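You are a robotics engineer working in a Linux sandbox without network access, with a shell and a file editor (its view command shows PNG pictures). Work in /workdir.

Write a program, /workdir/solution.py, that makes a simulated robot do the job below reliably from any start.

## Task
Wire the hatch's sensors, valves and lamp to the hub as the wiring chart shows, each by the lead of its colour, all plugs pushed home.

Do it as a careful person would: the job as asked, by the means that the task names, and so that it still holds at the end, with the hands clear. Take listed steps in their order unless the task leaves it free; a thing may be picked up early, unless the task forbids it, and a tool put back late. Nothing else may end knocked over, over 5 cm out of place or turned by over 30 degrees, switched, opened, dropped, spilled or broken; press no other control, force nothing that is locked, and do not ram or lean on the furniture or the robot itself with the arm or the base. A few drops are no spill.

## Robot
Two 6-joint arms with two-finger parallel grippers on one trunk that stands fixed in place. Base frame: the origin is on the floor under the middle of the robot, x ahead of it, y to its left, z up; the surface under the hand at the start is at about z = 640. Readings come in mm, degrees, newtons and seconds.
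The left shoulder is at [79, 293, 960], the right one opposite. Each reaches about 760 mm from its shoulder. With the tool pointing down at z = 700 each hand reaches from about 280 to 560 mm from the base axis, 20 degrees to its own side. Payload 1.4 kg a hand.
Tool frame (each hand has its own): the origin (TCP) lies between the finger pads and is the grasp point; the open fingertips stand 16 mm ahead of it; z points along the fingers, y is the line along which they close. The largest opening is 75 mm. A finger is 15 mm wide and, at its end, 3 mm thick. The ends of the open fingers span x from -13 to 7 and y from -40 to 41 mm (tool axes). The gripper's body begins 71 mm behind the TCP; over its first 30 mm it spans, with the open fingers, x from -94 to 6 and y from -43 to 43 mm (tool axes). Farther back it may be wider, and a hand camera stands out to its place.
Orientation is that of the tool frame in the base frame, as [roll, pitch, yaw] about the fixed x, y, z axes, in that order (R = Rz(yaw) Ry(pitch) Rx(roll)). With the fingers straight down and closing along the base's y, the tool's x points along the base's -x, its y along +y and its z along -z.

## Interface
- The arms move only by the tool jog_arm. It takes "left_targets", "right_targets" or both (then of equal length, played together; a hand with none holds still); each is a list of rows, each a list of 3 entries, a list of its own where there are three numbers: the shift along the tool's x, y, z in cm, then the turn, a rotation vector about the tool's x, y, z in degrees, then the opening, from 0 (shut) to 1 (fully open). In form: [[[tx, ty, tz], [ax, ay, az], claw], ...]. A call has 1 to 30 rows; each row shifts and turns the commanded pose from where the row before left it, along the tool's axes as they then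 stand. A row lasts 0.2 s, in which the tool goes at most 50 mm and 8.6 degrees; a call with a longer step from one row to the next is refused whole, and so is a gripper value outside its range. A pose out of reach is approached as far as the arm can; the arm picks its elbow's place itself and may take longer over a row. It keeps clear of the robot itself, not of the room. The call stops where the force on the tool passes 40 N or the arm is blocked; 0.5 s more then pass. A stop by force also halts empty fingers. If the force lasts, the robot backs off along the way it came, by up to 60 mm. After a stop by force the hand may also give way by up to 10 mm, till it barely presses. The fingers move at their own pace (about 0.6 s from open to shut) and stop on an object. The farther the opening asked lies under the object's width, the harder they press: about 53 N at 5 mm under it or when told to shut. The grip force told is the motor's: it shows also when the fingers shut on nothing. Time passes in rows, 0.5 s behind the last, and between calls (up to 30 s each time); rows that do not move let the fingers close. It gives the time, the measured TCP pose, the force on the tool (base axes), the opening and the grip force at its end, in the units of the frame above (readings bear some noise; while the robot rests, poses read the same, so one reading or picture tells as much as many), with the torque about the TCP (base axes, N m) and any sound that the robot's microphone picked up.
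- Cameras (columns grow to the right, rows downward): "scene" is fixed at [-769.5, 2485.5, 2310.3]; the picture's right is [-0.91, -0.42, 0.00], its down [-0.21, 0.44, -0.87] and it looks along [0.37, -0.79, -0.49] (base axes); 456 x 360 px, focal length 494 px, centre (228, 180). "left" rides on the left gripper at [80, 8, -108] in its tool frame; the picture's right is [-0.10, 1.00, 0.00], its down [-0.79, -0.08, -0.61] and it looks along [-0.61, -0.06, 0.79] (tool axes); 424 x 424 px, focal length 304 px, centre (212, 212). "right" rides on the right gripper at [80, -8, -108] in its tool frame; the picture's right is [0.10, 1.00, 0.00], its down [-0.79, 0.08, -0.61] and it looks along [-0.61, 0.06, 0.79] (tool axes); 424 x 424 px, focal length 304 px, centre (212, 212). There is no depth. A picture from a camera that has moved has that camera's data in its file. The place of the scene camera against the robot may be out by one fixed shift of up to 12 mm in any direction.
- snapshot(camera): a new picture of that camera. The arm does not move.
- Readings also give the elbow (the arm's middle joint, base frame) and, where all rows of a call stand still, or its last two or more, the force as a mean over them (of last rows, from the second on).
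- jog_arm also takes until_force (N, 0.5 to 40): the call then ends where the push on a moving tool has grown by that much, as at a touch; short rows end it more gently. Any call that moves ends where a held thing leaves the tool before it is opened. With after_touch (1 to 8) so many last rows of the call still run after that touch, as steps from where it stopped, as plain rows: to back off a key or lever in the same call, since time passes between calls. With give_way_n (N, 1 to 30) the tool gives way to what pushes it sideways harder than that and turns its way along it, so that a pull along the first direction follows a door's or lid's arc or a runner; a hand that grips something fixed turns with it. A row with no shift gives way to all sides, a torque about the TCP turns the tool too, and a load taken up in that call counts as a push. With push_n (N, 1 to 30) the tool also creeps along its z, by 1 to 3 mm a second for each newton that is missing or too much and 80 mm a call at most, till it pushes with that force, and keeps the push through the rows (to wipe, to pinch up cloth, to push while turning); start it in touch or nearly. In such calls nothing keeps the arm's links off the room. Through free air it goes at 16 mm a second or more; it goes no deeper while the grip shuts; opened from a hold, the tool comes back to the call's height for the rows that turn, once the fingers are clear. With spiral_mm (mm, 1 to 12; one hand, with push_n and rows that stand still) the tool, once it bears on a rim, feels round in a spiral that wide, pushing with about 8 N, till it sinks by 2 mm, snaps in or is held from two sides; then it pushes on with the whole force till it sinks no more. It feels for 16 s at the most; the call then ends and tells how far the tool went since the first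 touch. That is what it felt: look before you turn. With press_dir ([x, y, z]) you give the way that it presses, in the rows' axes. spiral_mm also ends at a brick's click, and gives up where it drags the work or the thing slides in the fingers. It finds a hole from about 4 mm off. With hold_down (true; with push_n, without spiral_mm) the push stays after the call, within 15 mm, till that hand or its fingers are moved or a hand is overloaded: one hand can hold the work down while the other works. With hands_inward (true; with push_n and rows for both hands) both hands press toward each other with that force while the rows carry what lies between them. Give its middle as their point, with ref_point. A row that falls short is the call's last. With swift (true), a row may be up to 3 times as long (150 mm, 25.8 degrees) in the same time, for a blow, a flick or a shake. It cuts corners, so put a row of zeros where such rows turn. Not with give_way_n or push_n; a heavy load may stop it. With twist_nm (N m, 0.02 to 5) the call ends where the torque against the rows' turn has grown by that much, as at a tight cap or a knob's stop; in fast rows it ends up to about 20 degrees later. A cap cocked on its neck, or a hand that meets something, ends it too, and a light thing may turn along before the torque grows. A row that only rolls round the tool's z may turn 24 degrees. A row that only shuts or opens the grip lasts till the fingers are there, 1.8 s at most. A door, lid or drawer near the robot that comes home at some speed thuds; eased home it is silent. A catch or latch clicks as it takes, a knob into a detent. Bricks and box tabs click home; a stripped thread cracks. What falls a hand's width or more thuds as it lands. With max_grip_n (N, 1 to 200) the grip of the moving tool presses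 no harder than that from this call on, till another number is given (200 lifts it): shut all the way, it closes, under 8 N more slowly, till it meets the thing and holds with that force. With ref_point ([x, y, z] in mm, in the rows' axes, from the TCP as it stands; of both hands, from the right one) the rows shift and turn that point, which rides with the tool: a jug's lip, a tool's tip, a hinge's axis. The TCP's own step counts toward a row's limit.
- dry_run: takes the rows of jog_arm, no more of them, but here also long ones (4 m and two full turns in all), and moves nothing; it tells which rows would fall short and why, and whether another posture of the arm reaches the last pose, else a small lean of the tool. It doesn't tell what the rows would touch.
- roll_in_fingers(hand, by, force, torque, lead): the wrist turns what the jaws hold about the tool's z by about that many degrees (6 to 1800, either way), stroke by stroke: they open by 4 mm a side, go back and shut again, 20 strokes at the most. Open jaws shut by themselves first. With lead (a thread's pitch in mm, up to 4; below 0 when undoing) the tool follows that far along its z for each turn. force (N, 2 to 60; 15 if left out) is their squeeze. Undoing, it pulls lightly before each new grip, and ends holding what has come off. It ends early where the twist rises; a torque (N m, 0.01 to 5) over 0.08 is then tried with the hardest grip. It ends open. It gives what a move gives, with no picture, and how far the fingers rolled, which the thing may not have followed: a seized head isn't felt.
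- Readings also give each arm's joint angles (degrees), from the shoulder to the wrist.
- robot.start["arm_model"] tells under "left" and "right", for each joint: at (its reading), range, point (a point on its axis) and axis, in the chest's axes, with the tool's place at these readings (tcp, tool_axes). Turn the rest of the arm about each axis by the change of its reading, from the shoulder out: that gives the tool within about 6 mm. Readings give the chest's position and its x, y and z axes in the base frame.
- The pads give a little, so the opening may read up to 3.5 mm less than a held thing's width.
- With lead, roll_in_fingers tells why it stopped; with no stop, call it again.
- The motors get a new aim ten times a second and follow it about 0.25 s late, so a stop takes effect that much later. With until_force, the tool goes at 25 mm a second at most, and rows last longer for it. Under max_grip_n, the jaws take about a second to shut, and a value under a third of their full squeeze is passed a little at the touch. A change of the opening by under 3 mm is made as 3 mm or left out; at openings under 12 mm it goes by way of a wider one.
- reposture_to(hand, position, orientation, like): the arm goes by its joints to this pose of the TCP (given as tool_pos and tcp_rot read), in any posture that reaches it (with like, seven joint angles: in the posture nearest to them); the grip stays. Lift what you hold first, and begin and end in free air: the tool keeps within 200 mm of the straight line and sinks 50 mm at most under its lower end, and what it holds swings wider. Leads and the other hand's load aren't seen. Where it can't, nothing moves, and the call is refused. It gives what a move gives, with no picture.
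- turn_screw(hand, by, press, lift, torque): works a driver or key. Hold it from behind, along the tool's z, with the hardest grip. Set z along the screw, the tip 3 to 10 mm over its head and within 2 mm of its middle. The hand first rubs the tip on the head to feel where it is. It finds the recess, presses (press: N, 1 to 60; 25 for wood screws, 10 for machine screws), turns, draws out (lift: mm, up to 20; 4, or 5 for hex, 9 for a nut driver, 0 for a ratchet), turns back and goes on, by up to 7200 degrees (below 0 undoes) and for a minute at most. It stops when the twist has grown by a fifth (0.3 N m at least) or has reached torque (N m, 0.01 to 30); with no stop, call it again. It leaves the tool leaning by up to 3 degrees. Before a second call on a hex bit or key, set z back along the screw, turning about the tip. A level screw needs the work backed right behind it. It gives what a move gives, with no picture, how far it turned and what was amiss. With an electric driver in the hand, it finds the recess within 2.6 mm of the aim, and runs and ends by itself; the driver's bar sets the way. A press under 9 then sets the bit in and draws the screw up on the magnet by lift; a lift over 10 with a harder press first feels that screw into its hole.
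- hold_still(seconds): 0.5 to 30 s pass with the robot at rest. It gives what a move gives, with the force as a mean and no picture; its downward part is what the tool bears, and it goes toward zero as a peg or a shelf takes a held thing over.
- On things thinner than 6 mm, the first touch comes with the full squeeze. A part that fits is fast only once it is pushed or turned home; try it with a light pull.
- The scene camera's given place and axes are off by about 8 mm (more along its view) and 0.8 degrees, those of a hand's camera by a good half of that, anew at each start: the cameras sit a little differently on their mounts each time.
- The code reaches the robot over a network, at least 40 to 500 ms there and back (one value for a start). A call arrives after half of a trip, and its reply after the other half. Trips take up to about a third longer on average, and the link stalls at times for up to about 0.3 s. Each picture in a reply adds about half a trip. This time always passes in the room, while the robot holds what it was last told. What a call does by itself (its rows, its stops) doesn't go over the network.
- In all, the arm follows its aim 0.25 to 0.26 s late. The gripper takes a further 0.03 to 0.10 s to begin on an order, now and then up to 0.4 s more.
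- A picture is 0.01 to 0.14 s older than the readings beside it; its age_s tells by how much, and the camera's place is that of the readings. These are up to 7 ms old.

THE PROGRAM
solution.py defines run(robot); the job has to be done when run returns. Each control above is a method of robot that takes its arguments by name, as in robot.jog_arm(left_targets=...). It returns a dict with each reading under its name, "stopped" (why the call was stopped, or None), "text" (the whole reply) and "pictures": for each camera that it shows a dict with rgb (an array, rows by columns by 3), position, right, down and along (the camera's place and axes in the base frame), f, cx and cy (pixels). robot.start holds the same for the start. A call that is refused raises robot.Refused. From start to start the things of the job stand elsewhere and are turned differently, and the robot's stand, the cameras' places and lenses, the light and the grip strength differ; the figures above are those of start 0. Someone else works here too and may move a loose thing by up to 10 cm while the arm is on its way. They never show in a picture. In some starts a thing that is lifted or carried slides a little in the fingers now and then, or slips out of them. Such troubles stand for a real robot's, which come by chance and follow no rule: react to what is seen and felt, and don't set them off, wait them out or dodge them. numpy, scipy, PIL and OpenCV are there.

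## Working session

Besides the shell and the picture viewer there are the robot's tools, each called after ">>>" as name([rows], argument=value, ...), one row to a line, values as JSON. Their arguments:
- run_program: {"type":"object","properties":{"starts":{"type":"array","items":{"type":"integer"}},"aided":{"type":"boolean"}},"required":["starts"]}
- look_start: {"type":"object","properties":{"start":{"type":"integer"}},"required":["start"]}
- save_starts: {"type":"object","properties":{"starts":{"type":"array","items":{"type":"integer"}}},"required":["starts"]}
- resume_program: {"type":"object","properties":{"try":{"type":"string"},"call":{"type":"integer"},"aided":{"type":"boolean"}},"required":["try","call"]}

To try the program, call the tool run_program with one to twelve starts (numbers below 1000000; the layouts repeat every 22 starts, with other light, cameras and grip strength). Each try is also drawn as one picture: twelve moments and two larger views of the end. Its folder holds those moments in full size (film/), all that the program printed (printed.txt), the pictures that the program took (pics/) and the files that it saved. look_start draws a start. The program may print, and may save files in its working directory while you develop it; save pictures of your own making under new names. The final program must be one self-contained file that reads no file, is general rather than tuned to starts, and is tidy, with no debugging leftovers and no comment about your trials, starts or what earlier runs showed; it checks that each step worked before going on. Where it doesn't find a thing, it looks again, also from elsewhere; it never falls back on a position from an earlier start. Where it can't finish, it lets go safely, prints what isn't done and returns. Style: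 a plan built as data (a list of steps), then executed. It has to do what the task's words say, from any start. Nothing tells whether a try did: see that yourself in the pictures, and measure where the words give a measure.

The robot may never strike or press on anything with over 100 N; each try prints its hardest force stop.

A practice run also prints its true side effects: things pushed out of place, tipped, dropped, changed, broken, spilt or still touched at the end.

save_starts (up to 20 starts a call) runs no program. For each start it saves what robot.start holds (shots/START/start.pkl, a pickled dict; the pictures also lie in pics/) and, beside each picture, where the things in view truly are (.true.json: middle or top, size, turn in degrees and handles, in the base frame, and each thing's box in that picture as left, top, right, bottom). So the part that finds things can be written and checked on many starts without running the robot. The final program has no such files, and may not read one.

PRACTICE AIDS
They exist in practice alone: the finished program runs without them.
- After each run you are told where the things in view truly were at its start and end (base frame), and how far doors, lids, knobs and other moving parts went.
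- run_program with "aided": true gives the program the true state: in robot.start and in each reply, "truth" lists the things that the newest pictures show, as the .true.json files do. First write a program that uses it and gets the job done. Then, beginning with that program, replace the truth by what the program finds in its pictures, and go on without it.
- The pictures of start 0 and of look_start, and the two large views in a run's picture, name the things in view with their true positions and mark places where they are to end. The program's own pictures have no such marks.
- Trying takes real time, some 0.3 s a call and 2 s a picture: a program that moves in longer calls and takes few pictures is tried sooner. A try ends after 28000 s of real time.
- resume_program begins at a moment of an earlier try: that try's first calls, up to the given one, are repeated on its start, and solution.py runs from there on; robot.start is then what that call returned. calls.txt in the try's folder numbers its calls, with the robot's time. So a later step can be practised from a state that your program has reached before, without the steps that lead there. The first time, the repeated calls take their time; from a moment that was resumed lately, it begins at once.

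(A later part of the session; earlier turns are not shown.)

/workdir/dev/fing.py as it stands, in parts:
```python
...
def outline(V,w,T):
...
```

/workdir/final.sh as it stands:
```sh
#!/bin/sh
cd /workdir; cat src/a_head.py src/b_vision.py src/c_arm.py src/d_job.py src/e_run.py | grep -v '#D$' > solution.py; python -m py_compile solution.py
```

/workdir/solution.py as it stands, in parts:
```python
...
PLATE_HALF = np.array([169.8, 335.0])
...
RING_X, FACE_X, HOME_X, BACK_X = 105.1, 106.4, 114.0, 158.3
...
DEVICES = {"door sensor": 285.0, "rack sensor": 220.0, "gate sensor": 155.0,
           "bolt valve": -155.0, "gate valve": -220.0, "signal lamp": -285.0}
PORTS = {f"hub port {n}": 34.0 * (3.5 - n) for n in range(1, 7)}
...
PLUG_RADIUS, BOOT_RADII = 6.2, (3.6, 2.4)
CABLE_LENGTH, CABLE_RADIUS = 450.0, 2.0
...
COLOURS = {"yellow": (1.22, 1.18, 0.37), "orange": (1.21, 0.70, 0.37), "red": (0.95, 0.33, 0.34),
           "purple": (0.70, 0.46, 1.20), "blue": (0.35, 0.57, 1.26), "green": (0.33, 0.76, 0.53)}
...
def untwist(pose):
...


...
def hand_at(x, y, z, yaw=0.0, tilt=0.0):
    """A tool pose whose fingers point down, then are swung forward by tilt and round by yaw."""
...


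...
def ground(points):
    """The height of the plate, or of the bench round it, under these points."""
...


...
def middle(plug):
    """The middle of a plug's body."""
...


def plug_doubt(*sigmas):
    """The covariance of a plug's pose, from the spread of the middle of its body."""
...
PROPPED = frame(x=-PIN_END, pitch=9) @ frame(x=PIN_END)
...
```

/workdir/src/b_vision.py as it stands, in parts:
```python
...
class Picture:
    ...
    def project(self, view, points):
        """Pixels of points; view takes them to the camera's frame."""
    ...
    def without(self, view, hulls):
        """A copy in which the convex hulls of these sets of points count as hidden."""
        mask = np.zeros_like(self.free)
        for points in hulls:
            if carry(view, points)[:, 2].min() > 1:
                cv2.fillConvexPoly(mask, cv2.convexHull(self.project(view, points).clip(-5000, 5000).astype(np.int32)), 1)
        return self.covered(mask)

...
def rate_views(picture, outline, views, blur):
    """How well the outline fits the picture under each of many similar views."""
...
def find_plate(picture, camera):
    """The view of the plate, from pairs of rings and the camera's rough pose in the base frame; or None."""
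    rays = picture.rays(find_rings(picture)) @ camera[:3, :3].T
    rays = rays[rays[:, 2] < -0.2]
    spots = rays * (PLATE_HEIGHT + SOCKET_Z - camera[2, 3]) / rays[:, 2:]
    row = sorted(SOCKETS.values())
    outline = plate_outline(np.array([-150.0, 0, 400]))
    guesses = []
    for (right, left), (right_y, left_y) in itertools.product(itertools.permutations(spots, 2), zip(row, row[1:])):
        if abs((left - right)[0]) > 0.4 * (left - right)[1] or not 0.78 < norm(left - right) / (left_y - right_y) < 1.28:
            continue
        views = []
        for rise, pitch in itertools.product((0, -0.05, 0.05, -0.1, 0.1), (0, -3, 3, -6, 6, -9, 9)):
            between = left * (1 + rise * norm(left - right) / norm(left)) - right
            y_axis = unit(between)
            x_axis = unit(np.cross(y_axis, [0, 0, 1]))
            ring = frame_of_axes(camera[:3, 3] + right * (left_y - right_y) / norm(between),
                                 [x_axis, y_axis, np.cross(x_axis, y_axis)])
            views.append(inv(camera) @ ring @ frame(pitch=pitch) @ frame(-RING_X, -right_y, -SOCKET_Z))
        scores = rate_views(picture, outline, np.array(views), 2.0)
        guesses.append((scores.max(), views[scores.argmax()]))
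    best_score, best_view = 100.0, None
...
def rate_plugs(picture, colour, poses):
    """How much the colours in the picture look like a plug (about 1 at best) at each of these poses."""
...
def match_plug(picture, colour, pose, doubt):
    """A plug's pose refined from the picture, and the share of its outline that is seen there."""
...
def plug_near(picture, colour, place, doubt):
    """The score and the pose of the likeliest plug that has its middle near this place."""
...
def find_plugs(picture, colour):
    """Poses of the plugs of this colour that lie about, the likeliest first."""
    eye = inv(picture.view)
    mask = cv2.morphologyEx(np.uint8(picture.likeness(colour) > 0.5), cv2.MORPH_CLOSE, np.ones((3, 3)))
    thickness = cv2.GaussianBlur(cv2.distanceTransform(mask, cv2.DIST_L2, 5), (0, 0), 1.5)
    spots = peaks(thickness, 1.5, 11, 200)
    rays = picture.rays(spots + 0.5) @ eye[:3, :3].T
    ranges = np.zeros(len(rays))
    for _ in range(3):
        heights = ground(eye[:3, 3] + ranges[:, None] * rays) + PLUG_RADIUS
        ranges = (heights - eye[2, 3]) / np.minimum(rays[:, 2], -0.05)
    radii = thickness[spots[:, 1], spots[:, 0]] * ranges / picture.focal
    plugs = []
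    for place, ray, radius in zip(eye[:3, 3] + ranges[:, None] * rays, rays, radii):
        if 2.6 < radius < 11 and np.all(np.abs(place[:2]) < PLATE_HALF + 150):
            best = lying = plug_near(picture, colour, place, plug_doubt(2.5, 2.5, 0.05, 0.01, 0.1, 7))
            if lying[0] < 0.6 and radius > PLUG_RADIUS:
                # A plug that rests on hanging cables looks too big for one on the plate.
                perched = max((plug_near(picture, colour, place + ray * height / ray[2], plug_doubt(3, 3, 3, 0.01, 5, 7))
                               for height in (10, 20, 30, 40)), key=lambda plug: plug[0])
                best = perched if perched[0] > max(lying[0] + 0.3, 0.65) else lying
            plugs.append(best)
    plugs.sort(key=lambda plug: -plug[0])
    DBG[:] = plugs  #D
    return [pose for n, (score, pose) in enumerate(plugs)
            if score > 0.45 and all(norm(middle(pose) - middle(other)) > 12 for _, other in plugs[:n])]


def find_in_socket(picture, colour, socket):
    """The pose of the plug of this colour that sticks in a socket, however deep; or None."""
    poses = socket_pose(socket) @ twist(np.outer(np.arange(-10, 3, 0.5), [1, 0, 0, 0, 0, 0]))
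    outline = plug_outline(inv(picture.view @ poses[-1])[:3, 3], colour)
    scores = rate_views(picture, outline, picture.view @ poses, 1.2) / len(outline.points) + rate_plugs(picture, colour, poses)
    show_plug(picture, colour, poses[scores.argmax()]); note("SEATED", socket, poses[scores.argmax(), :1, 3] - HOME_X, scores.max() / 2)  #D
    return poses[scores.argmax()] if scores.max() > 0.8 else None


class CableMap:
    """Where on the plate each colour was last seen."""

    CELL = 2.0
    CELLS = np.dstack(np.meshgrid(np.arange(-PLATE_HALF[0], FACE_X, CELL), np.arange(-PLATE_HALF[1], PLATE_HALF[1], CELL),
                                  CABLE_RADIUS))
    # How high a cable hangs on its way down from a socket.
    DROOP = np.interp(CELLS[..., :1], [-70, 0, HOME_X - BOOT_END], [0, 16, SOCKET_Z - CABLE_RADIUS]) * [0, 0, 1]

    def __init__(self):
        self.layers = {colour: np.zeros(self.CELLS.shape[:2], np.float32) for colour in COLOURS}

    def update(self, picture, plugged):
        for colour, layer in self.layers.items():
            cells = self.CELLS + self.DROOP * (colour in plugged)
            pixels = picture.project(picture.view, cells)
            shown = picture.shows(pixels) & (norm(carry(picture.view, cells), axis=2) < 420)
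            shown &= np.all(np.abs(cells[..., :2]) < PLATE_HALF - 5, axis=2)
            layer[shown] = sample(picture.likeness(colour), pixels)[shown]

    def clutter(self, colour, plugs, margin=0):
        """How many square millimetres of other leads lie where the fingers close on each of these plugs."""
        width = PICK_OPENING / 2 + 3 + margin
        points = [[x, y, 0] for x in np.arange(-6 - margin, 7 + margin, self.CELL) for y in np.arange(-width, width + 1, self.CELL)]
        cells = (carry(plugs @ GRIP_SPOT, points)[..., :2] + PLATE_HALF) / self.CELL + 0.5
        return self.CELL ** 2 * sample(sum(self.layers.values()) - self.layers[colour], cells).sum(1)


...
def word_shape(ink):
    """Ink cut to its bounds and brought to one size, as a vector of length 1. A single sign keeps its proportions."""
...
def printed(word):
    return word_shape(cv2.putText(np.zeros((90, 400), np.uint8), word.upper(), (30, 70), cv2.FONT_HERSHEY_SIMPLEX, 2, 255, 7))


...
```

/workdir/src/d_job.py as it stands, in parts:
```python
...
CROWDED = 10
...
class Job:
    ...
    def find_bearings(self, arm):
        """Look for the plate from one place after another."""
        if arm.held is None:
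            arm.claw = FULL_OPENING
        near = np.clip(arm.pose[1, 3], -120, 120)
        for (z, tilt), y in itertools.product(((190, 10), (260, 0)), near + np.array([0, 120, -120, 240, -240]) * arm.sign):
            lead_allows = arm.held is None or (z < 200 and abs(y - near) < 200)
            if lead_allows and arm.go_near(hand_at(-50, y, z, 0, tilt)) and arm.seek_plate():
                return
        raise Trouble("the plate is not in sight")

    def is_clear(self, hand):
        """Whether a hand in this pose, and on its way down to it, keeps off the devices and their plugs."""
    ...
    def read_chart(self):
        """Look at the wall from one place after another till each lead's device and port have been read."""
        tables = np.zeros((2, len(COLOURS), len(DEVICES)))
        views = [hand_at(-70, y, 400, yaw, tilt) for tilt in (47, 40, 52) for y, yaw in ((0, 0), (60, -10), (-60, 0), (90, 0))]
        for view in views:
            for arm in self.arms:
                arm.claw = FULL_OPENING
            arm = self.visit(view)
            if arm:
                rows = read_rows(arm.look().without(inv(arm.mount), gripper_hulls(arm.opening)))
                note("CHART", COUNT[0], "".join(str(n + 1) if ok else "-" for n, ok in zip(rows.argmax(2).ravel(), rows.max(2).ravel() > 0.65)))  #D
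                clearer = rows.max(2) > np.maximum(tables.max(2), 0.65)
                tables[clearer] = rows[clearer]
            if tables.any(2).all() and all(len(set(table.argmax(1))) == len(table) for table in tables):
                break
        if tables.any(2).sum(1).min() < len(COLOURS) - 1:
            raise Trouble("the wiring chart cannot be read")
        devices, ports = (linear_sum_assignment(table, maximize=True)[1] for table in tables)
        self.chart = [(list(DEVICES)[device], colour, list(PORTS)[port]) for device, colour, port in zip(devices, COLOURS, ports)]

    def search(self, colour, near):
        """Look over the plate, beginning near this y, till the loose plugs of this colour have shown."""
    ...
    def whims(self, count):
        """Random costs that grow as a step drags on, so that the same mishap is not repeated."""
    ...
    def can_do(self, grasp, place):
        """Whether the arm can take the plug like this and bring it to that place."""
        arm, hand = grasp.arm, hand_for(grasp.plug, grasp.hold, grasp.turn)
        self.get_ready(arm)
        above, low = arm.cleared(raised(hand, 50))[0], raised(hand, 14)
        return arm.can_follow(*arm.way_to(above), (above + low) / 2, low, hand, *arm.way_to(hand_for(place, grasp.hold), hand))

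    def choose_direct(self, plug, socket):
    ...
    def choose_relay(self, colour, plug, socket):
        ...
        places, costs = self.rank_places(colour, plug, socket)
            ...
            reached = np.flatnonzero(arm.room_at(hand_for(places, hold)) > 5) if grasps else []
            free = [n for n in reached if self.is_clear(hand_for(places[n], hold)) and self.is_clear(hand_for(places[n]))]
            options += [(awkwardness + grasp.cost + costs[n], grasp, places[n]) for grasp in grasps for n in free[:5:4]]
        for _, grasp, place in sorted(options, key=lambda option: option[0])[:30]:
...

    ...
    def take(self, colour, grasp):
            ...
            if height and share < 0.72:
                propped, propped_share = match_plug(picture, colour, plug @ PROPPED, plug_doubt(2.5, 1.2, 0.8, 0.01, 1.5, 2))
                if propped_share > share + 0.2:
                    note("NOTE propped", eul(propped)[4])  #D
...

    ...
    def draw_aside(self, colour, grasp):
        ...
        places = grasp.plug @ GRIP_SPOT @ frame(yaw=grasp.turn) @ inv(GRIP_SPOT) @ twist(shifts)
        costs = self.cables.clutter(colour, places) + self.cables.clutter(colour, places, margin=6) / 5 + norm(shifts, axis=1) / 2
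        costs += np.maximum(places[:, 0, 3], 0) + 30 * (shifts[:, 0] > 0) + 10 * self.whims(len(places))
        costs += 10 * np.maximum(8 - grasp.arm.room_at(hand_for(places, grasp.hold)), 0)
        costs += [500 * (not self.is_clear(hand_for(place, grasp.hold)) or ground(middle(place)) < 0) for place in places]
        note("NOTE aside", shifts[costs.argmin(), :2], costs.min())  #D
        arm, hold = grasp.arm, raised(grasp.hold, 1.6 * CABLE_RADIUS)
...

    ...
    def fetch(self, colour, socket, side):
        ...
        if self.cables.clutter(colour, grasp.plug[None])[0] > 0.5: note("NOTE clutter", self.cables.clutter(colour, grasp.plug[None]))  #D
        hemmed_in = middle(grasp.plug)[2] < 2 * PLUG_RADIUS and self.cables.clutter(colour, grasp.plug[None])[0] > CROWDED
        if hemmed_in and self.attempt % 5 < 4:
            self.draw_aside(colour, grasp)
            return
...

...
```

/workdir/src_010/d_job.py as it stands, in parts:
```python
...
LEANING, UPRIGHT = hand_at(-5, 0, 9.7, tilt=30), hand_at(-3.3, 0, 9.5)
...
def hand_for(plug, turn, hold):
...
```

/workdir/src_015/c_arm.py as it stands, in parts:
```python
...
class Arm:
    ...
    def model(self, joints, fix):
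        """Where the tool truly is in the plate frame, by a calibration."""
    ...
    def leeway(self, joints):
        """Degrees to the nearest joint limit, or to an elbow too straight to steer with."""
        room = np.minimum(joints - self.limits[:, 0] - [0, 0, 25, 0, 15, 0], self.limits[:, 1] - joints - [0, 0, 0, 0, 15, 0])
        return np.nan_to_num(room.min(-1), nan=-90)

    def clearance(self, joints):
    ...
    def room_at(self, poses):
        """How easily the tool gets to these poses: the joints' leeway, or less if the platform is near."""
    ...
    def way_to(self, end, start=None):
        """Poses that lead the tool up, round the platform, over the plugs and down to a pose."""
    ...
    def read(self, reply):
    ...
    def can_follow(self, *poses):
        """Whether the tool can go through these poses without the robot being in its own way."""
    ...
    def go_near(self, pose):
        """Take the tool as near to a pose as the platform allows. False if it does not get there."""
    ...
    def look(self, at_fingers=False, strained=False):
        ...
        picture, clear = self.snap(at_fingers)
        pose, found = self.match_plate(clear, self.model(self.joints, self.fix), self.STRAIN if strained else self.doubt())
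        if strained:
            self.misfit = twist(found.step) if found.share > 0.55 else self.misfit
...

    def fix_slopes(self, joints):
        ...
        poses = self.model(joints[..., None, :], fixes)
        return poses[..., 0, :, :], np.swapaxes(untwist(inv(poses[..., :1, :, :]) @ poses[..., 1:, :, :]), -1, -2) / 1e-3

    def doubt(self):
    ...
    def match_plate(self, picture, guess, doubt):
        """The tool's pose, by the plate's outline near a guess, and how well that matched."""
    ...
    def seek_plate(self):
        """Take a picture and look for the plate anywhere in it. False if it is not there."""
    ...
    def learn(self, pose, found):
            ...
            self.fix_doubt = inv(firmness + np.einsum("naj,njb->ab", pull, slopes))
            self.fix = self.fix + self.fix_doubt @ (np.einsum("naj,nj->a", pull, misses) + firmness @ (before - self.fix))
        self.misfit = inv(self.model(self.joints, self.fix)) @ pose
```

```bash
cd /workdir && python3 - <<'EOF'
def sub(path, old, new):
    s = open(path).read(); assert s.count(old) == 1, (path, old, s.count(old)); open(path, "w").write(s.replace(old, new))
V, A, J = "src/b_vision.py", "src/c_arm.py", "src/d_job.py"
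sub(V, '''                cv2.fillConvexPoly(mask, cv2.convexHull(self.project(view, points).clip(-5000, 5000).astype(np.int32)), 1)
''', '''                pixels = self.project(view, points).clip(-5000, 5000).astype(np.int32)
                cv2.fillConvexPoly(mask, cv2.convexHull(pixels), 1)
''')
sub(V, '''        if abs((left - right)[0]) > 0.4 * (left - right)[1] or not 0.78 < norm(left - right) / (left_y - right_y) < 1.28:
''', '''        span = left - right
        if abs(span[0]) > 0.4 * span[1] or not 0.78 < norm(span) / (left_y - right_y) < 1.28:
''')
sub(V, "between = left * (1 + rise * norm(left - right) / norm(left)) - right", "between = left * (1 + rise * norm(span) / norm(left)) - right")
sub(V, '''                perched = max((plug_near(picture, colour, place + ray * height / ray[2], plug_doubt(3, 3, 3, 0.01, 5, 7))
                               for height in (10, 20, 30, 40)), key=lambda plug: plug[0])
''', '''                doubt = plug_doubt(3, 3, 3, 0.01, 5, 7)
                perched = max((plug_near(picture, colour, place + ray * height / ray[2], doubt)
                               for height in (10, 20, 30, 40)), key=lambda plug: plug[0])
''')
sub(V, '''    scores = rate_views(picture, outline, picture.view @ poses, 1.2) / len(outline.points) + rate_plugs(picture, colour, poses)
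''', '''    scores = rate_views(picture, outline, picture.view @ poses, 1.2) / len(outline.points)
    scores += rate_plugs(picture, colour, poses)
''')
sub(V, '''    CELLS = np.dstack(np.meshgrid(np.arange(-PLATE_HALF[0], FACE_X, CELL), np.arange(-PLATE_HALF[1], PLATE_HALF[1], CELL),
                                  CABLE_RADIUS))
''', '''    CELLS = np.dstack(np.meshgrid(np.arange(-PLATE_HALF[0], FACE_X, CELL),
                                  np.arange(-PLATE_HALF[1], PLATE_HALF[1], CELL), CABLE_RADIUS))
''')
sub(V, '''        points = [[x, y, 0] for x in np.arange(-6 - margin, 7 + margin, self.CELL) for y in np.arange(-width, width + 1, self.CELL)]
''', '''        points = [[x, y, 0] for x in np.arange(-6 - margin, 7 + margin, self.CELL)
                  for y in np.arange(-width, width + 1, self.CELL)]
''')
sub(V, '''    return word_shape(cv2.putText(np.zeros((90, 400), np.uint8), word.upper(), (30, 70), cv2.FONT_HERSHEY_SIMPLEX, 2, 255, 7))
''', '''    sheet = np.zeros((90, 400), np.uint8)
    return word_shape(cv2.putText(sheet, word.upper(), (30, 70), cv2.FONT_HERSHEY_SIMPLEX, 2, 255, 7))
''')
sub(A, '''        room = np.minimum(joints - self.limits[:, 0] - [0, 0, 25, 0, 15, 0], self.limits[:, 1] - joints - [0, 0, 0, 0, 15, 0])
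''', '''        room = np.minimum(joints - self.limits[:, 0] - [0, 0, 25, 0, 15, 0],
                          self.limits[:, 1] - joints - [0, 0, 0, 0, 15, 0])
''')
sub(A, '''        pose, found = self.match_plate(clear, self.model(self.joints, self.fix), self.STRAIN if strained else self.doubt())
''', '''        doubt = self.STRAIN if strained else self.doubt()
        pose, found = self.match_plate(clear, self.model(self.joints, self.fix), doubt)
''')
sub(A, '''        return poses[..., 0, :, :], np.swapaxes(untwist(inv(poses[..., :1, :, :]) @ poses[..., 1:, :, :]), -1, -2) / 1e-3
''', '''        changes = untwist(inv(poses[..., :1, :, :]) @ poses[..., 1:, :, :])
        return poses[..., 0, :, :], np.swapaxes(changes, -1, -2) / 1e-3
''')
sub(A, '''            self.fix = self.fix + self.fix_doubt @ (np.einsum("naj,nj->a", pull, misses) + firmness @ (before - self.fix))
''', '''            gradient = np.einsum("naj,nj->a", pull, misses) + firmness @ (before - self.fix)
            self.fix = self.fix + self.fix_doubt @ gradient
''')
sub(J, '''        for (z, tilt), y in itertools.product(((190, 10), (260, 0)), near + np.array([0, 120, -120, 240, -240]) * arm.sign):
            lead_allows = arm.held is None or (z < 200 and abs(y - near) < 200)
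            if lead_allows and arm.go_near(hand_at(-50, y, z, 0, tilt)) and arm.seek_plate():
''', '''        for (z, tilt), aside in itertools.product(((190, 10), (260, 0)), (0, 120, -120, 240, -240)):
            lead_allows = arm.held is None or (z < 200 and abs(aside) < 200)
            if lead_allows and arm.go_near(hand_at(-50, near + aside * arm.sign, z, 0, tilt)) and arm.seek_plate():
''')
sub(J, '''        views = [hand_at(-70, y, 400, yaw, tilt) for tilt in (47, 40, 52) for y, yaw in ((0, 0), (60, -10), (-60, 0), (90, 0))]
''', '''        views = [hand_at(-70, y, 400, yaw, tilt) for tilt in (47, 40, 52)
                 for y, yaw in ((0, 0), (60, -10), (-60, 0), (90, 0))]
''')
sub(J, '''        self.chart = [(list(DEVICES)[device], colour, list(PORTS)[port]) for device, colour, port in zip(devices, COLOURS, ports)]
''', '''        self.chart = [(list(DEVICES)[device], colour, list(PORTS)[port])
                      for device, colour, port in zip(devices, COLOURS, ports)]
''')
sub(J, '''        return arm.can_follow(*arm.way_to(above), (above + low) / 2, low, hand, *arm.way_to(hand_for(place, grasp.hold), hand))
''', '''        onward = arm.way_to(hand_for(place, grasp.hold), hand)
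        return arm.can_follow(*arm.way_to(above), (above + low) / 2, low, hand, *onward)
''')
sub(J, '''            free = [n for n in reached if self.is_clear(hand_for(places[n], hold)) and self.is_clear(hand_for(places[n]))]
''', '''            free = [n for n in reached if all(self.is_clear(hand_for(places[n], each)) for each in (hold, LEANING))]
''')
sub(J, '''                propped, propped_share = match_plug(picture, colour, plug @ PROPPED, plug_doubt(2.5, 1.2, 0.8, 0.01, 1.5, 2))
''', '''                doubt = plug_doubt(2.5, 1.2, 0.8, 0.01, 1.5, 2)
                propped, propped_share = match_plug(picture, colour, plug @ PROPPED, doubt)
''')
sub(J, '''        costs = self.cables.clutter(colour, places) + self.cables.clutter(colour, places, margin=6) / 5 + norm(shifts, axis=1) / 2
        costs += np.maximum(places[:, 0, 3], 0) + 30 * (shifts[:, 0] > 0) + 10 * self.whims(len(places))
        costs += 10 * np.maximum(8 - grasp.arm.room_at(hand_for(places, grasp.hold)), 0)
        costs += [500 * (not self.is_clear(hand_for(place, grasp.hold)) or ground(middle(place)) < 0) for place in places]
''', '''        hands = hand_for(places, grasp.hold)
        costs = norm(shifts, axis=1) / 2 + np.maximum(places[:, 0, 3], 0) + 30 * (shifts[:, 0] > 0)
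        costs += self.cables.clutter(colour, places) + self.cables.clutter(colour, places, margin=6) / 5
        costs += 10 * np.maximum(8 - grasp.arm.room_at(hands), 0) + 10 * self.whims(len(places))
        costs += [500 * (not self.is_clear(hand) or ground(middle(place)) < 0) for hand, place in zip(hands, places)]
''')
sub(J, '''        hemmed_in = middle(grasp.plug)[2] < 2 * PLUG_RADIUS and self.cables.clutter(colour, grasp.plug[None])[0] > CROWDED
        if hemmed_in and self.attempt % 5 < 4:
''', '''        lies_low = middle(grasp.plug)[2] < 2 * PLUG_RADIUS
        hemmed_in = lies_low and self.cables.clutter(colour, grasp.plug[None])[0] > CROWDED
        # A plug that cannot be drawn free is taken as it lies at every fifth attempt.
        if hemmed_in and self.attempt % 5 < 4:
''')
EOF
./final.sh; awk 'length>120{print NR": "length": "$0}' solution.py; sed -n 48,66p solution.py; grep -n -B3 -A2 "pictures and outlines" solution.py; grep -nE "open\(|print\(|note\(|DBG|COUNT|truth|import " solution.py; md5sum solution.py; cp -r src src_017; cp solution.py src_017/final.py
```

```text
PLATFORM_FRONT, PLATFORM_Z, PLATFORM_HALF = 148.0, 825.5, 23.5
WRIST_RADIUS = 64.0
HAND_BALLS = np.array([[84, 9, -121, 34], [-7, -5, 10, 57], [-4, -51, -52, 31],
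                       [-78, -38, -61, 45], [-44, 0, -176, 46], [-42, 17, -39, 74]])
FULL_OPENING, PICK_OPENING = 75.0, 26.0
GRIPPED_OPENINGS = (8.5, 13.0)
TRAVEL_Z = 115.0
MOST_ROWS, MOST_ATTEMPTS = 30, 14


class Trouble(Exception):
    """A step did not work out."""


# ---------------------------------------------------------------- geometry

def unit(v):
    return v / np.maximum(norm(v, axis=-1, keepdims=True), 1e-9)

152-    return plug @ GRIP_SPOT @ frame(yaw=turn) @ hold
153-
154-
155:# ---------------------------------------------------------------- pictures and outlines
156-
157-CHANNELS = {name: 2 * unit(np.subtract(colour, np.mean(colour))) for name, colour in COLOURS.items()}
8:import copy
9:import itertools
10:from collections import namedtuple
12:import cv2
13:import numpy as np
14:from numpy.linalg import inv, norm
15:from scipy.ndimage import gaussian_filter1d
16:from scipy.optimize import linear_sum_assignment
17:from scipy.spatial.transform import Rotation
1454:                    print(f"Step given up: {trouble}.")
1480:    print(f"Not plugged in: {', '.join(missing)}." if missing else "All leads are plugged in as the chart shows.")
ca6e6abe0b4c7ff4095a563f0c8c854c  solution.py
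```

>>> run_program(starts=[20,21,103862,199101,303096,400887,506026,614905,704094,805449,907156,7335], aided=false)

```text
start 20: the program ran to its end; ended at 681 s after 425 calls; force stops 0; side effects: none; picture: runs/017_start20/film.png
truly, at the start (base frame, mm): yellow lead middle [337.0, -75.0, 650.0]; yellow plug middle [360.0, 171.0, 654.0], turned 175.0 degrees; yellow plug middle [313.0, -321.0, 654.0], turned 177.0 degrees; green lead middle [236.0, 5.0, 650.0]; green plug middle [260.0, 251.0, 654.0], turned 175.0 degrees; orange lead middle [409.0, -82.0, 650.0]; orange plug middle [432.0, 164.0, 654.0], turned 175.0 degrees; orange plug middle [384.0, -328.0, 654.0], turned 177.0 degrees; blue lead middle [308.0, -2.0, 650.0]; blue plug middle [331.0, 244.0, 654.0], turned 178.0 degrees; blue plug middle [284.0, -247.0, 654.0], turned 177.0 degrees; purple lead middle [380.0, -9.0, 650.0]; purple plug middle [403.0, 237.0, 654.0], turned 175.0 degrees; purple plug middle [355.0, -254.0, 654.0], turned 177.0 degrees; red lead middle [265.0, -68.0, 650.0]; red plug middle [288.0, 177.0, 654.0], turned -6.0 degrees
truly, at the end (base frame, mm): yellow lead middle [371.0, 101.0, 661.0]; yellow plug middle [493.0, 231.0, 682.0], turned 83.0 degrees; yellow plug middle [471.0, -2.0, 682.0], turned 87.0 degrees; green lead middle [357.0, 62.0, 666.0]; green plug middle [487.0, 166.0, 682.0], turned -94.0 degrees; green plug middle [464.0, -69.0, 683.0], turned -89.0 degrees; orange lead middle [353.0, 58.0, 662.0]; orange plug middle [481.0, 102.0, 682.0], turned 71.0 degrees; orange plug middle [474.0, 32.0, 682.0], turned -97.0 degrees; blue lead middle [326.0, -162.0, 663.0]; blue plug middle [458.0, -137.0, 682.0], turned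 -94.0 degrees; blue plug middle [451.0, -207.0, 682.0], turned -98.0 degrees; purple lead middle [347.0, -119.0, 660.0]; purple plug middle [468.0, -35.0, 682.0], turned -94.0 degrees; purple plug middle [445.0, -271.0, 682.0], turned -103.0 degrees; red lead middle [332.0, -208.0, 662.0]
All leads are plugged in as the chart shows.

start 21: the program ran to its end; ended at 804 s after 514 calls; force stops 0; side effects: none; picture: runs/017_start21/film.png
truly, at the start (base frame, mm): yellow lead middle [332.0, 56.0, 650.0]; yellow plug middle [332.0, 302.0, 654.0], turned -179.0 degrees; yellow plug middle [332.0, -191.0, 654.0], turned -177.0 degrees; green lead middle [224.0, 125.0, 650.0]; green plug middle [224.0, -122.0, 654.0], turned -179.0 degrees; orange lead middle [404.0, 56.0, 650.0]; orange plug middle [404.0, 302.0, 654.0], turned -179.0 degrees; orange plug middle [404.0, -191.0, 654.0], turned -177.0 degrees; blue lead middle [296.0, 125.0, 650.0]; blue plug middle [295.0, 372.0, 654.0], turned -176.0 degrees; blue plug middle [296.0, -121.0, 654.0], turned -178.0 degrees; purple lead middle [368.0, 126.0, 650.0]; purple plug middle [368.0, 372.0, 654.0], turned -179.0 degrees; purple plug middle [368.0, -121.0, 654.0], turned -177.0 degrees; red lead middle [260.0, 55.0, 650.0]; red plug middle [259.0, 302.0, 654.0], turned 0.0 degrees
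truly, at the end (base frame, mm): yellow lead middle [350.0, 233.0, 661.0]; green lead middle [333.0, 163.0, 664.0]; green plug middle [365.0, -63.0, 666.0], turned -136.0 degrees; orange lead middle [339.0, 179.0, 663.0]; blue lead middle [331.0, -31.0, 660.0]; blue plug middle [459.0, 6.0, 682.0], turned -87.0 degrees; blue plug middle [459.0, -65.0, 682.0], turned -107.0 degrees; purple lead middle [347.0, 11.0, 659.0]; purple plug middle [459.0, -129.0, 682.0], turned 147.0 degrees; red lead middle [340.0, -79.0, 663.0]; red plug middle [459.0, -194.0, 681.0], turned 93.0 degrees; hatch wiring plate middle [369.0, 90.0, 686.0], turned -90.0 degrees
Step given up: the green plug has not got to hub port 4.
Step given up: the green plug has not got to hub port 4.
Not plugged in: hub port 4.

start 103862: the program ran to its end; ended at 557 s after 393 calls; force stops 0; side effects: none; picture: runs/017_start103862/film.png
truly, at the start (base frame, mm): yellow lead middle [384.0, -71.0, 650.0]; yellow plug middle [385.0, 176.0, 654.0], turned -180.0 degrees; yellow plug middle [383.0, -318.0, 654.0], turned -177.0 degrees; green lead middle [277.0, 0.0, 650.0]; green plug middle [275.0, -247.0, 654.0], turned -179.0 degrees; orange lead middle [456.0, -71.0, 650.0]; orange plug middle [457.0, 176.0, 654.0], turned -180.0 degrees; orange plug middle [455.0, -318.0, 654.0], turned -177.0 degrees; blue lead middle [349.0, -1.0, 650.0]; blue plug middle [349.0, 246.0, 654.0], turned -176.0 degrees; blue plug middle [347.0, -247.0, 654.0], turned -178.0 degrees; purple lead middle [421.0, -1.0, 650.0]; purple plug middle [421.0, 246.0, 654.0], turned -180.0 degrees; purple plug middle [419.0, -248.0, 654.0], turned -177.0 degrees; red lead middle [313.0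, -71.0, 650.0]; red plug middle [311.0, -317.0, 654.0], turned -180.0 degrees
truly, at the end (base frame, mm): yellow lead middle [402.0, 106.0, 661.0]; yellow plug middle [511.0, 15.0, 682.0], turned -89.0 degrees; green lead middle [391.0, 67.0, 666.0]; green plug middle [512.0, 184.0, 682.0], turned -87.0 degrees; green plug middle [511.0, -53.0, 682.0], turned -90.0 degrees; orange lead middle [390.0, 56.0, 664.0]; orange plug middle [511.0, 119.0, 682.0], turned -82.0 degrees; orange plug middle [511.0, 49.0, 682.0], turned -91.0 degrees; blue lead middle [382.0, -161.0, 663.0]; blue plug middle [511.0, -121.0, 682.0], turned -88.0 degrees; blue plug middle [510.0, -191.0, 682.0], turned -102.0 degrees; purple lead middle [399.0, -113.0, 660.0]; purple plug middle [511.0, -19.0, 682.0], turned -89.0 degrees; purple plug middle [510.0, -256.0, 682.0], turned 138.0 degrees; red lead middle [391.0, -203.0, 662.0]; red plug middle [511.0, -87.0, 682.0], turned 87.0 degrees
All leads are plugged in as the chart shows.

start 199101: the program ran to its end; ended at 651 s after 409 calls; force stops 0; side effects: none; picture: runs/017_start199101/film.png
truly, at the start (base frame, mm): yellow lead middle [372.0, -66.0, 650.0]; yellow plug middle [381.0, 180.0, 654.0], turned 178.0 degrees; yellow plug middle [362.0, -313.0, 654.0], turned -179.0 degrees; green lead middle [267.0, 8.0, 650.0]; green plug middle [276.0, 254.0, 654.0], turned 179.0 degrees; green plug middle [257.0, -239.0, 654.0], turned 179.0 degrees; orange lead middle [444.0, -69.0, 650.0]; orange plug middle [453.0, 177.0, 654.0], turned 178.0 degrees; orange plug middle [434.0, -316.0, 654.0], turned -179.0 degrees; blue lead middle [339.0, 5.0, 650.0]; blue plug middle [348.0, 251.0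, 654.0], turned -178.0 degrees; blue plug middle [329.0, -242.0, 654.0], turned 180.0 degrees; purple lead middle [411.0, 2.0, 650.0]; purple plug middle [420.0, 249.0, 654.0], turned 178.0 degrees; purple plug middle [401.0, -245.0, 654.0], turned -179.0 degrees; red lead middle [300.0, -64.0, 650.0]
truly, at the end (base frame, mm): yellow lead middle [396.0, 110.0, 661.0]; yellow plug middle [502.0, 14.0, 682.0], turned -91.0 degrees; green lead middle [384.0, 71.0, 665.0]; green plug middle [499.0, -54.0, 682.0], turned -95.0 degrees; orange lead middle [383.0, 59.0, 663.0]; orange plug middle [506.0, 119.0, 682.0], turned 70.0 degrees; orange plug middle [503.0, 48.0, 682.0], turned -93.0 degrees; blue lead middle [369.0, -142.0, 660.0]; blue plug middle [496.0, -121.0, 682.0], turned -93.0 degrees; blue plug middle [494.0, -191.0, 681.0], turned -114.0 degrees; purple lead middle [385.0, -109.0, 660.0]; purple plug middle [500.0, -19.0, 682.0], turned -91.0 degrees; purple plug middle [491.0, -256.0, 682.0], turned -101.0 degrees; red lead middle [374.0, -201.0, 663.0]; red plug middle [498.0, -87.0, 682.0], turned 85.0 degrees; red plug middle [489.0, -321.0, 682.0], turned 90.0 degrees
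All leads are plugged in as the chart shows.

start 303096: the program ran to its end; ended at 575 s after 381 calls; force stops 0; side effects: none; picture: runs/017_start303096/film.png
truly, at the start (base frame, mm): yellow lead middle [373.0, -201.0, 650.0]; yellow plug middle [369.0, 46.0, 654.0], turned -179.0 degrees; yellow plug middle [375.0, -448.0, 654.0], turned -177.0 degrees; green lead middle [264.0, -132.0, 650.0]; green plug middle [260.0, 114.0, 654.0], turned -178.0 degrees; green plug middle [266.0, -379.0, 654.0], turned -178.0 degrees; orange lead middle [445.0, -200.0, 650.0]; orange plug middle [441.0, 47.0, 654.0], turned -179.0 degrees; orange plug middle [447.0, -447.0, 654.0], turned -177.0 degrees; blue lead middle [336.0, -131.0, 650.0]; blue plug middle [332.0, 115.0, 654.0], turned -176.0 degrees; blue plug middle [338.0, -378.0, 654.0], turned -177.0 degrees; purple lead middle [408.0, -130.0, 650.0]; purple plug middle [404.0, 116.0, 654.0], turned -179.0 degrees; purple plug middle [410.0, -377.0, 654.0], turned -177.0 degrees; red lead middle [301.0, -202.0, 650.0]
truly, at the end (base frame, mm): yellow lead middle [386.0, -22.0, 661.0]; yellow plug middle [495.0, 120.0, 682.0], turned -81.0 degrees; yellow plug middle [498.0, -114.0, 682.0], turned -89.0 degrees; green lead middle [377.0, -62.0, 665.0]; green plug middle [496.0, 56.0, 682.0], turned 37.0 degrees; green plug middle [499.0, -181.0, 682.0], turned -91.0 degrees; orange lead middle [377.0, -74.0, 664.0]; orange plug middle [496.0, -9.0, 682.0], turned -65.0 degrees; orange plug middle [497.0, -80.0, 682.0], turned -90.0 degrees; blue lead middle [372.0, -288.0, 663.0]; blue plug middle [500.0, -249.0, 682.0], turned -89.0 degrees; blue plug middle [500.0,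 -319.0, 682.0], turned -99.0 degrees; purple lead middle [388.0, -241.0, 660.0]; purple plug middle [498.0, -147.0, 682.0], turned -89.0 degrees; purple plug middle [501.0, -384.0, 682.0], turned -98.0 degrees; red lead middle [382.0, -334.0, 662.0]
All leads are plugged in as the chart shows.

start 400887: the program ran to its end; ended at 546 s after 388 calls; force stops 0; side effects: none; picture: runs/017_start400887/film.png
truly, at the start (base frame, mm): yellow lead middle [376.0, -230.0, 650.0]; yellow plug middle [390.0, 16.0, 654.0], turned 177.0 degrees; yellow plug middle [360.0, -476.0, 654.0], turned 179.0 degrees; green lead middle [272.0, -154.0, 650.0]; green plug middle [287.0, 93.0, 654.0], turned 177.0 degrees; green plug middle [256.0, -400.0, 654.0], turned 178.0 degrees; orange lead middle [447.0, -235.0, 650.0]; orange plug middle [462.0, 12.0, 654.0], turned 177.0 degrees; orange plug middle [432.0, -481.0, 654.0], turned 179.0 degrees; blue lead middle [344.0, -158.0, 650.0]; blue plug middle [359.0, 88.0, 654.0], turned -180.0 degrees; blue plug middle [328.0, -404.0, 654.0], turned 179.0 degrees; purple lead middle [416.0, -162.0, 650.0]; purple plug middle [431.0, 84.0, 654.0], turned 177.0 degrees; purple plug middle [400.0, -409.0, 654.0], turned 179.0 degrees; red lead middle [304.0, -226.0, 650.0]
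truly, at the end (base frame, mm): yellow lead middle [402.0, -52.0, 661.0]; yellow plug middle [521.0, 81.0, 682.0], turned 70.0 degrees; yellow plug middle [507.0, -153.0, 682.0], turned -93.0 degrees; green lead middle [390.0, -92.0, 666.0]; green plug middle [517.0, 16.0, 682.0], turned 99.0 degrees; green plug middle [503.0, -220.0, 682.0], turned -95.0 degrees; orange lead middle [388.0, -102.0, 663.0]; orange plug middle [513.0, -48.0, 682.0], turned -78.0 degrees; orange plug middle [509.0, -118.0, 682.0], turned -95.0 degrees; blue lead middle [371.0, -307.0, 662.0]; blue plug middle [494.0, -358.0, 682.0], turned 88.0 degrees; purple lead middle [389.0, -272.0, 660.0]; purple plug middle [505.0, -186.0, 682.0], turned -93.0 degrees; red lead middle [375.0, -365.0, 663.0]; red plug middle [500.0, -254.0, 681.0], turned 81.0 degrees; red plug middle [486.0, -488.0, 682.0], turned 87.0 degrees
All leads are plugged in as the chart shows.

start 506026: the program ran to its end; ended at 739 s after 394 calls; force stops 0; side effects: none; picture: runs/017_start506026/film.png
truly, at the start (base frame, mm): yellow lead middle [333.0, -161.0, 650.0]; yellow plug middle [346.0, 85.0, 654.0], turned 177.0 degrees; yellow plug middle [319.0, -407.0, 654.0], turned 180.0 degrees; green lead middle [229.0, -85.0, 650.0]; green plug middle [242.0, 161.0, 654.0], turned 178.0 degrees; orange lead middle [405.0, -165.0, 650.0]; orange plug middle [418.0, 81.0, 654.0], turned 177.0 degrees; orange plug middle [391.0, -411.0, 654.0], turned 180.0 degrees; blue lead middle [301.0, -89.0, 650.0]; blue plug middle [314.0, 157.0, 654.0], turned -179.0 degrees; blue plug middle [287.0, -336.0, 654.0], turned 179.0 degrees; purple lead middle [373.0, -93.0, 650.0];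 purple plug middle [386.0, 153.0, 654.0], turned 177.0 degrees; purple plug middle [359.0, -339.0, 654.0], turned 180.0 degrees; red lead middle [261.0, -157.0, 650.0]; red plug middle [274.0, 89.0, 654.0], turned -4.0 degrees
truly, at the end (base frame, mm): yellow lead middle [359.0, 15.0, 662.0]; yellow plug middle [477.0, 151.0, 682.0], turned -91.0 degrees; yellow plug middle [464.0, -83.0, 682.0], turned -93.0 degrees; green lead middle [347.0, -23.0, 666.0]; green plug middle [473.0, 87.0, 682.0], turned -107.0 degrees; green plug middle [460.0, -150.0, 681.0], turned -98.0 degrees; orange lead middle [346.0, -35.0, 663.0]; orange plug middle [470.0, 22.0, 682.0], turned 63.0 degrees; orange plug middle [466.0, -48.0, 682.0], turned -94.0 degrees; blue lead middle [326.0, -250.0, 663.0]; blue plug middle [457.0, -218.0, 682.0], turned -92.0 degrees; blue plug middle [453.0, -288.0, 682.0], turned -101.0 degrees; purple lead middle [346.0, -203.0, 660.0]; purple plug middle [462.0, -116.0, 682.0], turned -92.0 degrees; purple plug middle [449.0, -353.0, 682.0], turned 97.0 degrees; red lead middle [333.0, -294.0, 662.0]
All leads are plugged in as the chart shows.

start 614905: the program ran to its end; ended at 619 s after 392 calls; force stops 0; side effects: none; picture: runs/017_start614905/film.png
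truly, at the start (base frame, mm): yellow lead middle [414.0, -219.0, 650.0]; yellow plug middle [420.0, 27.0, 654.0], turned 179.0 degrees; yellow plug middle [406.0, -466.0, 654.0], turned -179.0 degrees; green lead middle [308.0, -146.0, 650.0]; green plug middle [314.0, 100.0, 654.0], turned 179.0 degrees; orange lead middle [486.0, -221.0, 650.0]; orange plug middle [492.0, 25.0, 654.0], turned 179.0 degrees; orange plug middle [478.0, -468.0, 654.0], turned -179.0 degrees; blue lead middle [380.0, -148.0, 650.0]; blue plug middle [386.0, 98.0, 654.0], turned -178.0 degrees; blue plug middle [372.0, -395.0, 654.0], turned -179.0 degrees; purple lead middle [451.0, -150.0, 650.0]; purple plug middle [458.0, 96.0, 654.0], turned 179.0 degrees; purple plug middle [444.0, -397.0, 654.0], turned -179.0 degrees; red lead middle [342.0, -217.0, 650.0]; red plug middle [348.0, 29.0, 654.0], turned -2.0 degrees
truly, at the end (base frame, mm): yellow lead middle [434.0, -40.0, 661.0]; yellow plug middle [548.0, 97.0, 682.0], turned 86.0 degrees; yellow plug middle [542.0, -137.0, 682.0], turned -91.0 degrees; green lead middle [424.0, -80.0, 665.0]; green plug middle [547.0, 32.0, 682.0], turned -82.0 degrees; green plug middle [540.0, -204.0, 682.0], turned -95.0 degrees; orange lead middle [422.0, -92.0, 663.0]; orange plug middle [545.0, -33.0, 682.0], turned -20.0 degrees; orange plug middle [543.0, -103.0, 682.0], turned -93.0 degrees; blue lead middle [411.0, -297.0, 660.0]; blue plug middle [538.0, -272.0, 682.0], turned -90.0 degrees; purple lead middle [429.0, -260.0, 660.0]; purple plug middle [541.0, -170.0, 682.0], turned -91.0 degrees; purple plug middle [535.0, -407.0, 682.0], turned -98.0 degrees; red lead middle [417.0, -354.0, 663.0]; red plug middle [539.0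, -239.0, 682.0], turned 87.0 degrees
All leads are plugged in as the chart shows.

start 704094: the program ran to its end; ended at 811 s after 483 calls; force stops 0; side effects: none; picture: runs/017_start704094/film.png
truly, at the start (base frame, mm): yellow lead middle [416.0, 57.0, 650.0]; yellow plug middle [418.0, 304.0, 654.0], turned -180.0 degrees; yellow plug middle [414.0, -190.0, 654.0], turned -178.0 degrees; green lead middle [309.0, 128.0, 650.0]; green plug middle [310.0, 375.0, 654.0], turned -180.0 degrees; green plug middle [307.0, -119.0, 654.0], turned -179.0 degrees; orange lead middle [488.0, 57.0, 650.0]; orange plug middle [490.0, 303.0, 654.0], turned -180.0 degrees; orange plug middle [486.0, -190.0, 654.0], turned -178.0 degrees; blue lead middle [381.0, 127.0, 650.0]; blue plug middle [382.0, 374.0, 654.0], turned -177.0 degrees; blue plug middle [379.0, -119.0, 654.0], turned -178.0 degrees; purple lead middle [453.0, 127.0, 650.0]; purple plug middle [454.0, 373.0, 654.0], turned -180.0 degrees; purple plug middle [451.0, -120.0, 654.0], turned -178.0 degrees; red lead middle [344.0, 58.0, 650.0]
truly, at the end (base frame, mm): yellow lead middle [436.0, 233.0, 661.0]; yellow plug middle [544.0, 142.0, 682.0], turned -90.0 degrees; green lead middle [424.0, 194.0, 663.0]; green plug middle [543.0, 74.0, 681.0], turned -98.0 degrees; orange lead middle [469.0, 135.0, 670.0]; orange plug middle [544.0, 175.0, 682.0], turned -90.0 degrees; blue lead middle [414.0, -26.0, 660.0]; blue plug middle [542.0, 6.0, 681.0], turned -87.0 degrees; blue plug middle [542.0, -64.0, 682.0], turned -144.0 degrees; purple lead middle [429.0, 12.0, 660.0]; purple plug middle [543.0, 108.0, 682.0], turned -88.0 degrees; purple plug middle [541.0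, -129.0, 682.0], turned -93.0 degrees; red lead middle [423.0, -70.0, 663.0]; red plug middle [543.0, 40.0, 682.0], turned -89.0 degrees; red plug middle [541.0, -194.0, 682.0], turned -93.0 degrees
All leads are plugged in as the chart shows.

start 805449: the program ran to its end; ended at 626 s after 422 calls; force stops 0; side effects: none; picture: runs/017_start805449/film.png
truly, at the start (base frame, mm): yellow lead middle [398.0, 12.0, 650.0]; yellow plug middle [381.0, 258.0, 654.0], turned -176.0 degrees; yellow plug middle [413.0, -234.0, 654.0], turned -174.0 degrees; green lead middle [285.0, 75.0, 650.0]; green plug middle [301.0, -171.0, 654.0], turned -175.0 degrees; orange lead middle [470.0, 17.0, 650.0]; orange plug middle [453.0, 263.0, 654.0], turned -176.0 degrees; orange plug middle [485.0, -229.0, 654.0], turned -174.0 degrees; blue lead middle [357.0, 80.0, 650.0]; blue plug middle [341.0, 326.0, 654.0], turned -173.0 degrees; blue plug middle [373.0, -167.0, 654.0], turned -174.0 degrees; purple lead middle [429.0, 84.0, 650.0]; purple plug middle [413.0, 331.0, 654.0], turned -176.0 degrees; purple plug middle [445.0, -162.0, 654.0], turned -173.0 degrees; red lead middle [326.0, 8.0, 650.0]; red plug middle [341.0, -239.0, 654.0], turned -176.0 degrees
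truly, at the end (base frame, mm): yellow lead middle [403.0, 191.0, 661.0]; yellow plug middle [518.0, 106.0, 682.0], turned -86.0 degrees; green lead middle [396.0, 149.0, 664.0]; green plug middle [523.0, 38.0, 682.0], turned -86.0 degrees; orange lead middle [420.0, 107.0, 665.0]; orange plug middle [516.0, 140.0, 682.0], turned 97.0 degrees; blue lead middle [401.0, -71.0, 663.0]; blue plug middle [527.0, -29.0, 682.0], turned 91.0 degrees; blue plug middle [532.0, -99.0, 682.0], turned 95.0 degrees; purple lead middle [415.0, -30.0, 660.0]; purple plug middle [520.0, 73.0, 682.0], turned -85.0 degrees; purple plug middle [536.0, -164.0, 682.0], turned -99.0 degrees; red lead middle [421.0, -92.0, 661.0]; red plug middle [525.0, 5.0, 682.0], turned 91.0 degrees; red plug middle [540.0, -229.0, 682.0], turned 94.0 degrees
All leads are plugged in as the chart shows.

start 907156: the program ran to its end; ended at 714 s after 417 calls; force stops 0; side effects: none; picture: runs/017_start907156/film.png
truly, at the start (base frame, mm): yellow lead middle [365.0, -51.0, 650.0]; yellow plug middle [365.0, 196.0, 654.0], turned -180.0 degrees; yellow plug middle [364.0, -297.0, 654.0], turned -177.0 degrees; green lead middle [257.0, 20.0, 650.0]; green plug middle [256.0, -227.0, 654.0], turned -179.0 degrees; orange lead middle [437.0, -51.0, 650.0]; orange plug middle [437.0, 196.0, 654.0], turned -180.0 degrees; orange plug middle [436.0, -298.0, 654.0], turned -177.0 degrees; blue lead middle [329.0, 19.0, 650.0]; blue plug middle [329.0, 266.0, 654.0], turned -176.0 degrees; blue plug middle [328.0, -227.0, 654.0], turned -178.0 degrees; purple lead middle [401.0, 19.0, 650.0]; purple plug middle [401.0, 266.0, 654.0], turned -180.0 degrees; purple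 plug middle [400.0, -228.0, 654.0], turned -177.0 degrees; red lead middle [293.0, -51.0, 650.0]; red plug middle [293.0, 196.0, 654.0], turned -1.0 degrees
truly, at the end (base frame, mm): yellow lead middle [382.0, 127.0, 661.0]; yellow plug middle [491.0, 35.0, 682.0], turned 91.0 degrees; green lead middle [371.0, 87.0, 665.0]; green plug middle [492.0, 204.0, 682.0], turned -87.0 degrees; green plug middle [491.0, -33.0, 681.0], turned -93.0 degrees; orange lead middle [372.0, 73.0, 663.0]; orange plug middle [491.0, 139.0, 682.0], turned -68.0 degrees; orange plug middle [491.0, 69.0, 682.0], turned -91.0 degrees; blue lead middle [362.0, -140.0, 663.0]; blue plug middle [491.0, -101.0, 682.0], turned -89.0 degrees; blue plug middle [491.0, -171.0, 682.0], turned -93.0 degrees; purple lead middle [378.0, -95.0, 660.0]; purple plug middle [491.0, 1.0, 682.0], turned -89.0 degrees; purple plug middle [491.0, -236.0, 682.0], turned -97.0 degrees; red lead middle [371.0, -184.0, 662.0]; red plug middle [491.0, -67.0, 682.0], turned -88.0 degrees
All leads are plugged in as the chart shows.

start 7335: the program ran to its end; ended at 749 s after 502 calls; force stops 0; side effects: none; picture: runs/017_start7335/film.png
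truly, at the start (base frame, mm): yellow lead middle [399.0, 81.0, 650.0]; yellow plug middle [383.0, 327.0, 654.0], turned -176.0 degrees; yellow plug middle [414.0, -166.0, 654.0], turned -174.0 degrees; green lead middle [287.0, 144.0, 650.0]; green plug middle [302.0, -103.0, 654.0], turned -175.0 degrees; orange lead middle [471.0, 85.0, 650.0]; orange plug middle [455.0, 331.0, 654.0], turned -176.0 degrees; orange plug middle [486.0, -161.0, 654.0], turned -174.0 degrees; blue lead middle [359.0, 148.0, 650.0]; blue plug middle [343.0, 394.0, 654.0], turned -173.0 degrees; blue plug middle [374.0, -98.0, 654.0], turned -174.0 degrees; purple lead middle [431.0, 153.0, 650.0]; purple plug middle [415.0, 399.0, 654.0], turned -176.0 degrees; purple plug middle [446.0, -94.0, 654.0], turned -174.0 degrees; red lead middle [327.0, 76.0, 650.0]; red plug middle [311.0, 322.0, 654.0], turned 3.0 degrees
truly, at the end (base frame, mm): yellow lead middle [405.0, 259.0, 661.0]; yellow plug middle [520.0, 174.0, 682.0], turned -86.0 degrees; green lead middle [398.0, 218.0, 665.0]; green plug middle [524.0, 106.0, 682.0], turned -179.0 degrees; orange lead middle [452.0, 160.0, 674.0]; orange plug middle [518.0, 208.0, 682.0], turned -86.0 degrees; blue lead middle [403.0, -3.0, 661.0]; blue plug middle [528.0, 38.0, 682.0], turned -84.0 degrees; blue plug middle [533.0, -32.0, 682.0], turned 118.0 degrees; purple lead middle [416.0, 38.0, 661.0]; purple plug middle [522.0, 140.0, 682.0], turned -85.0 degrees; purple plug middle [537.0, -96.0, 682.0], turned -89.0 degrees; red lead middle [414.0, -51.0, 663.0]; red plug middle [526.0, 72.0, 682.0], turned -84.0 degrees; red plug middle [541.0, -161.0, 682.0], turned -89.0 degrees; hatch wiring plate middle [434.0,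 118.0, 686.0], turned -86.0 degrees
All leads are plugged in as the chart shows.
```

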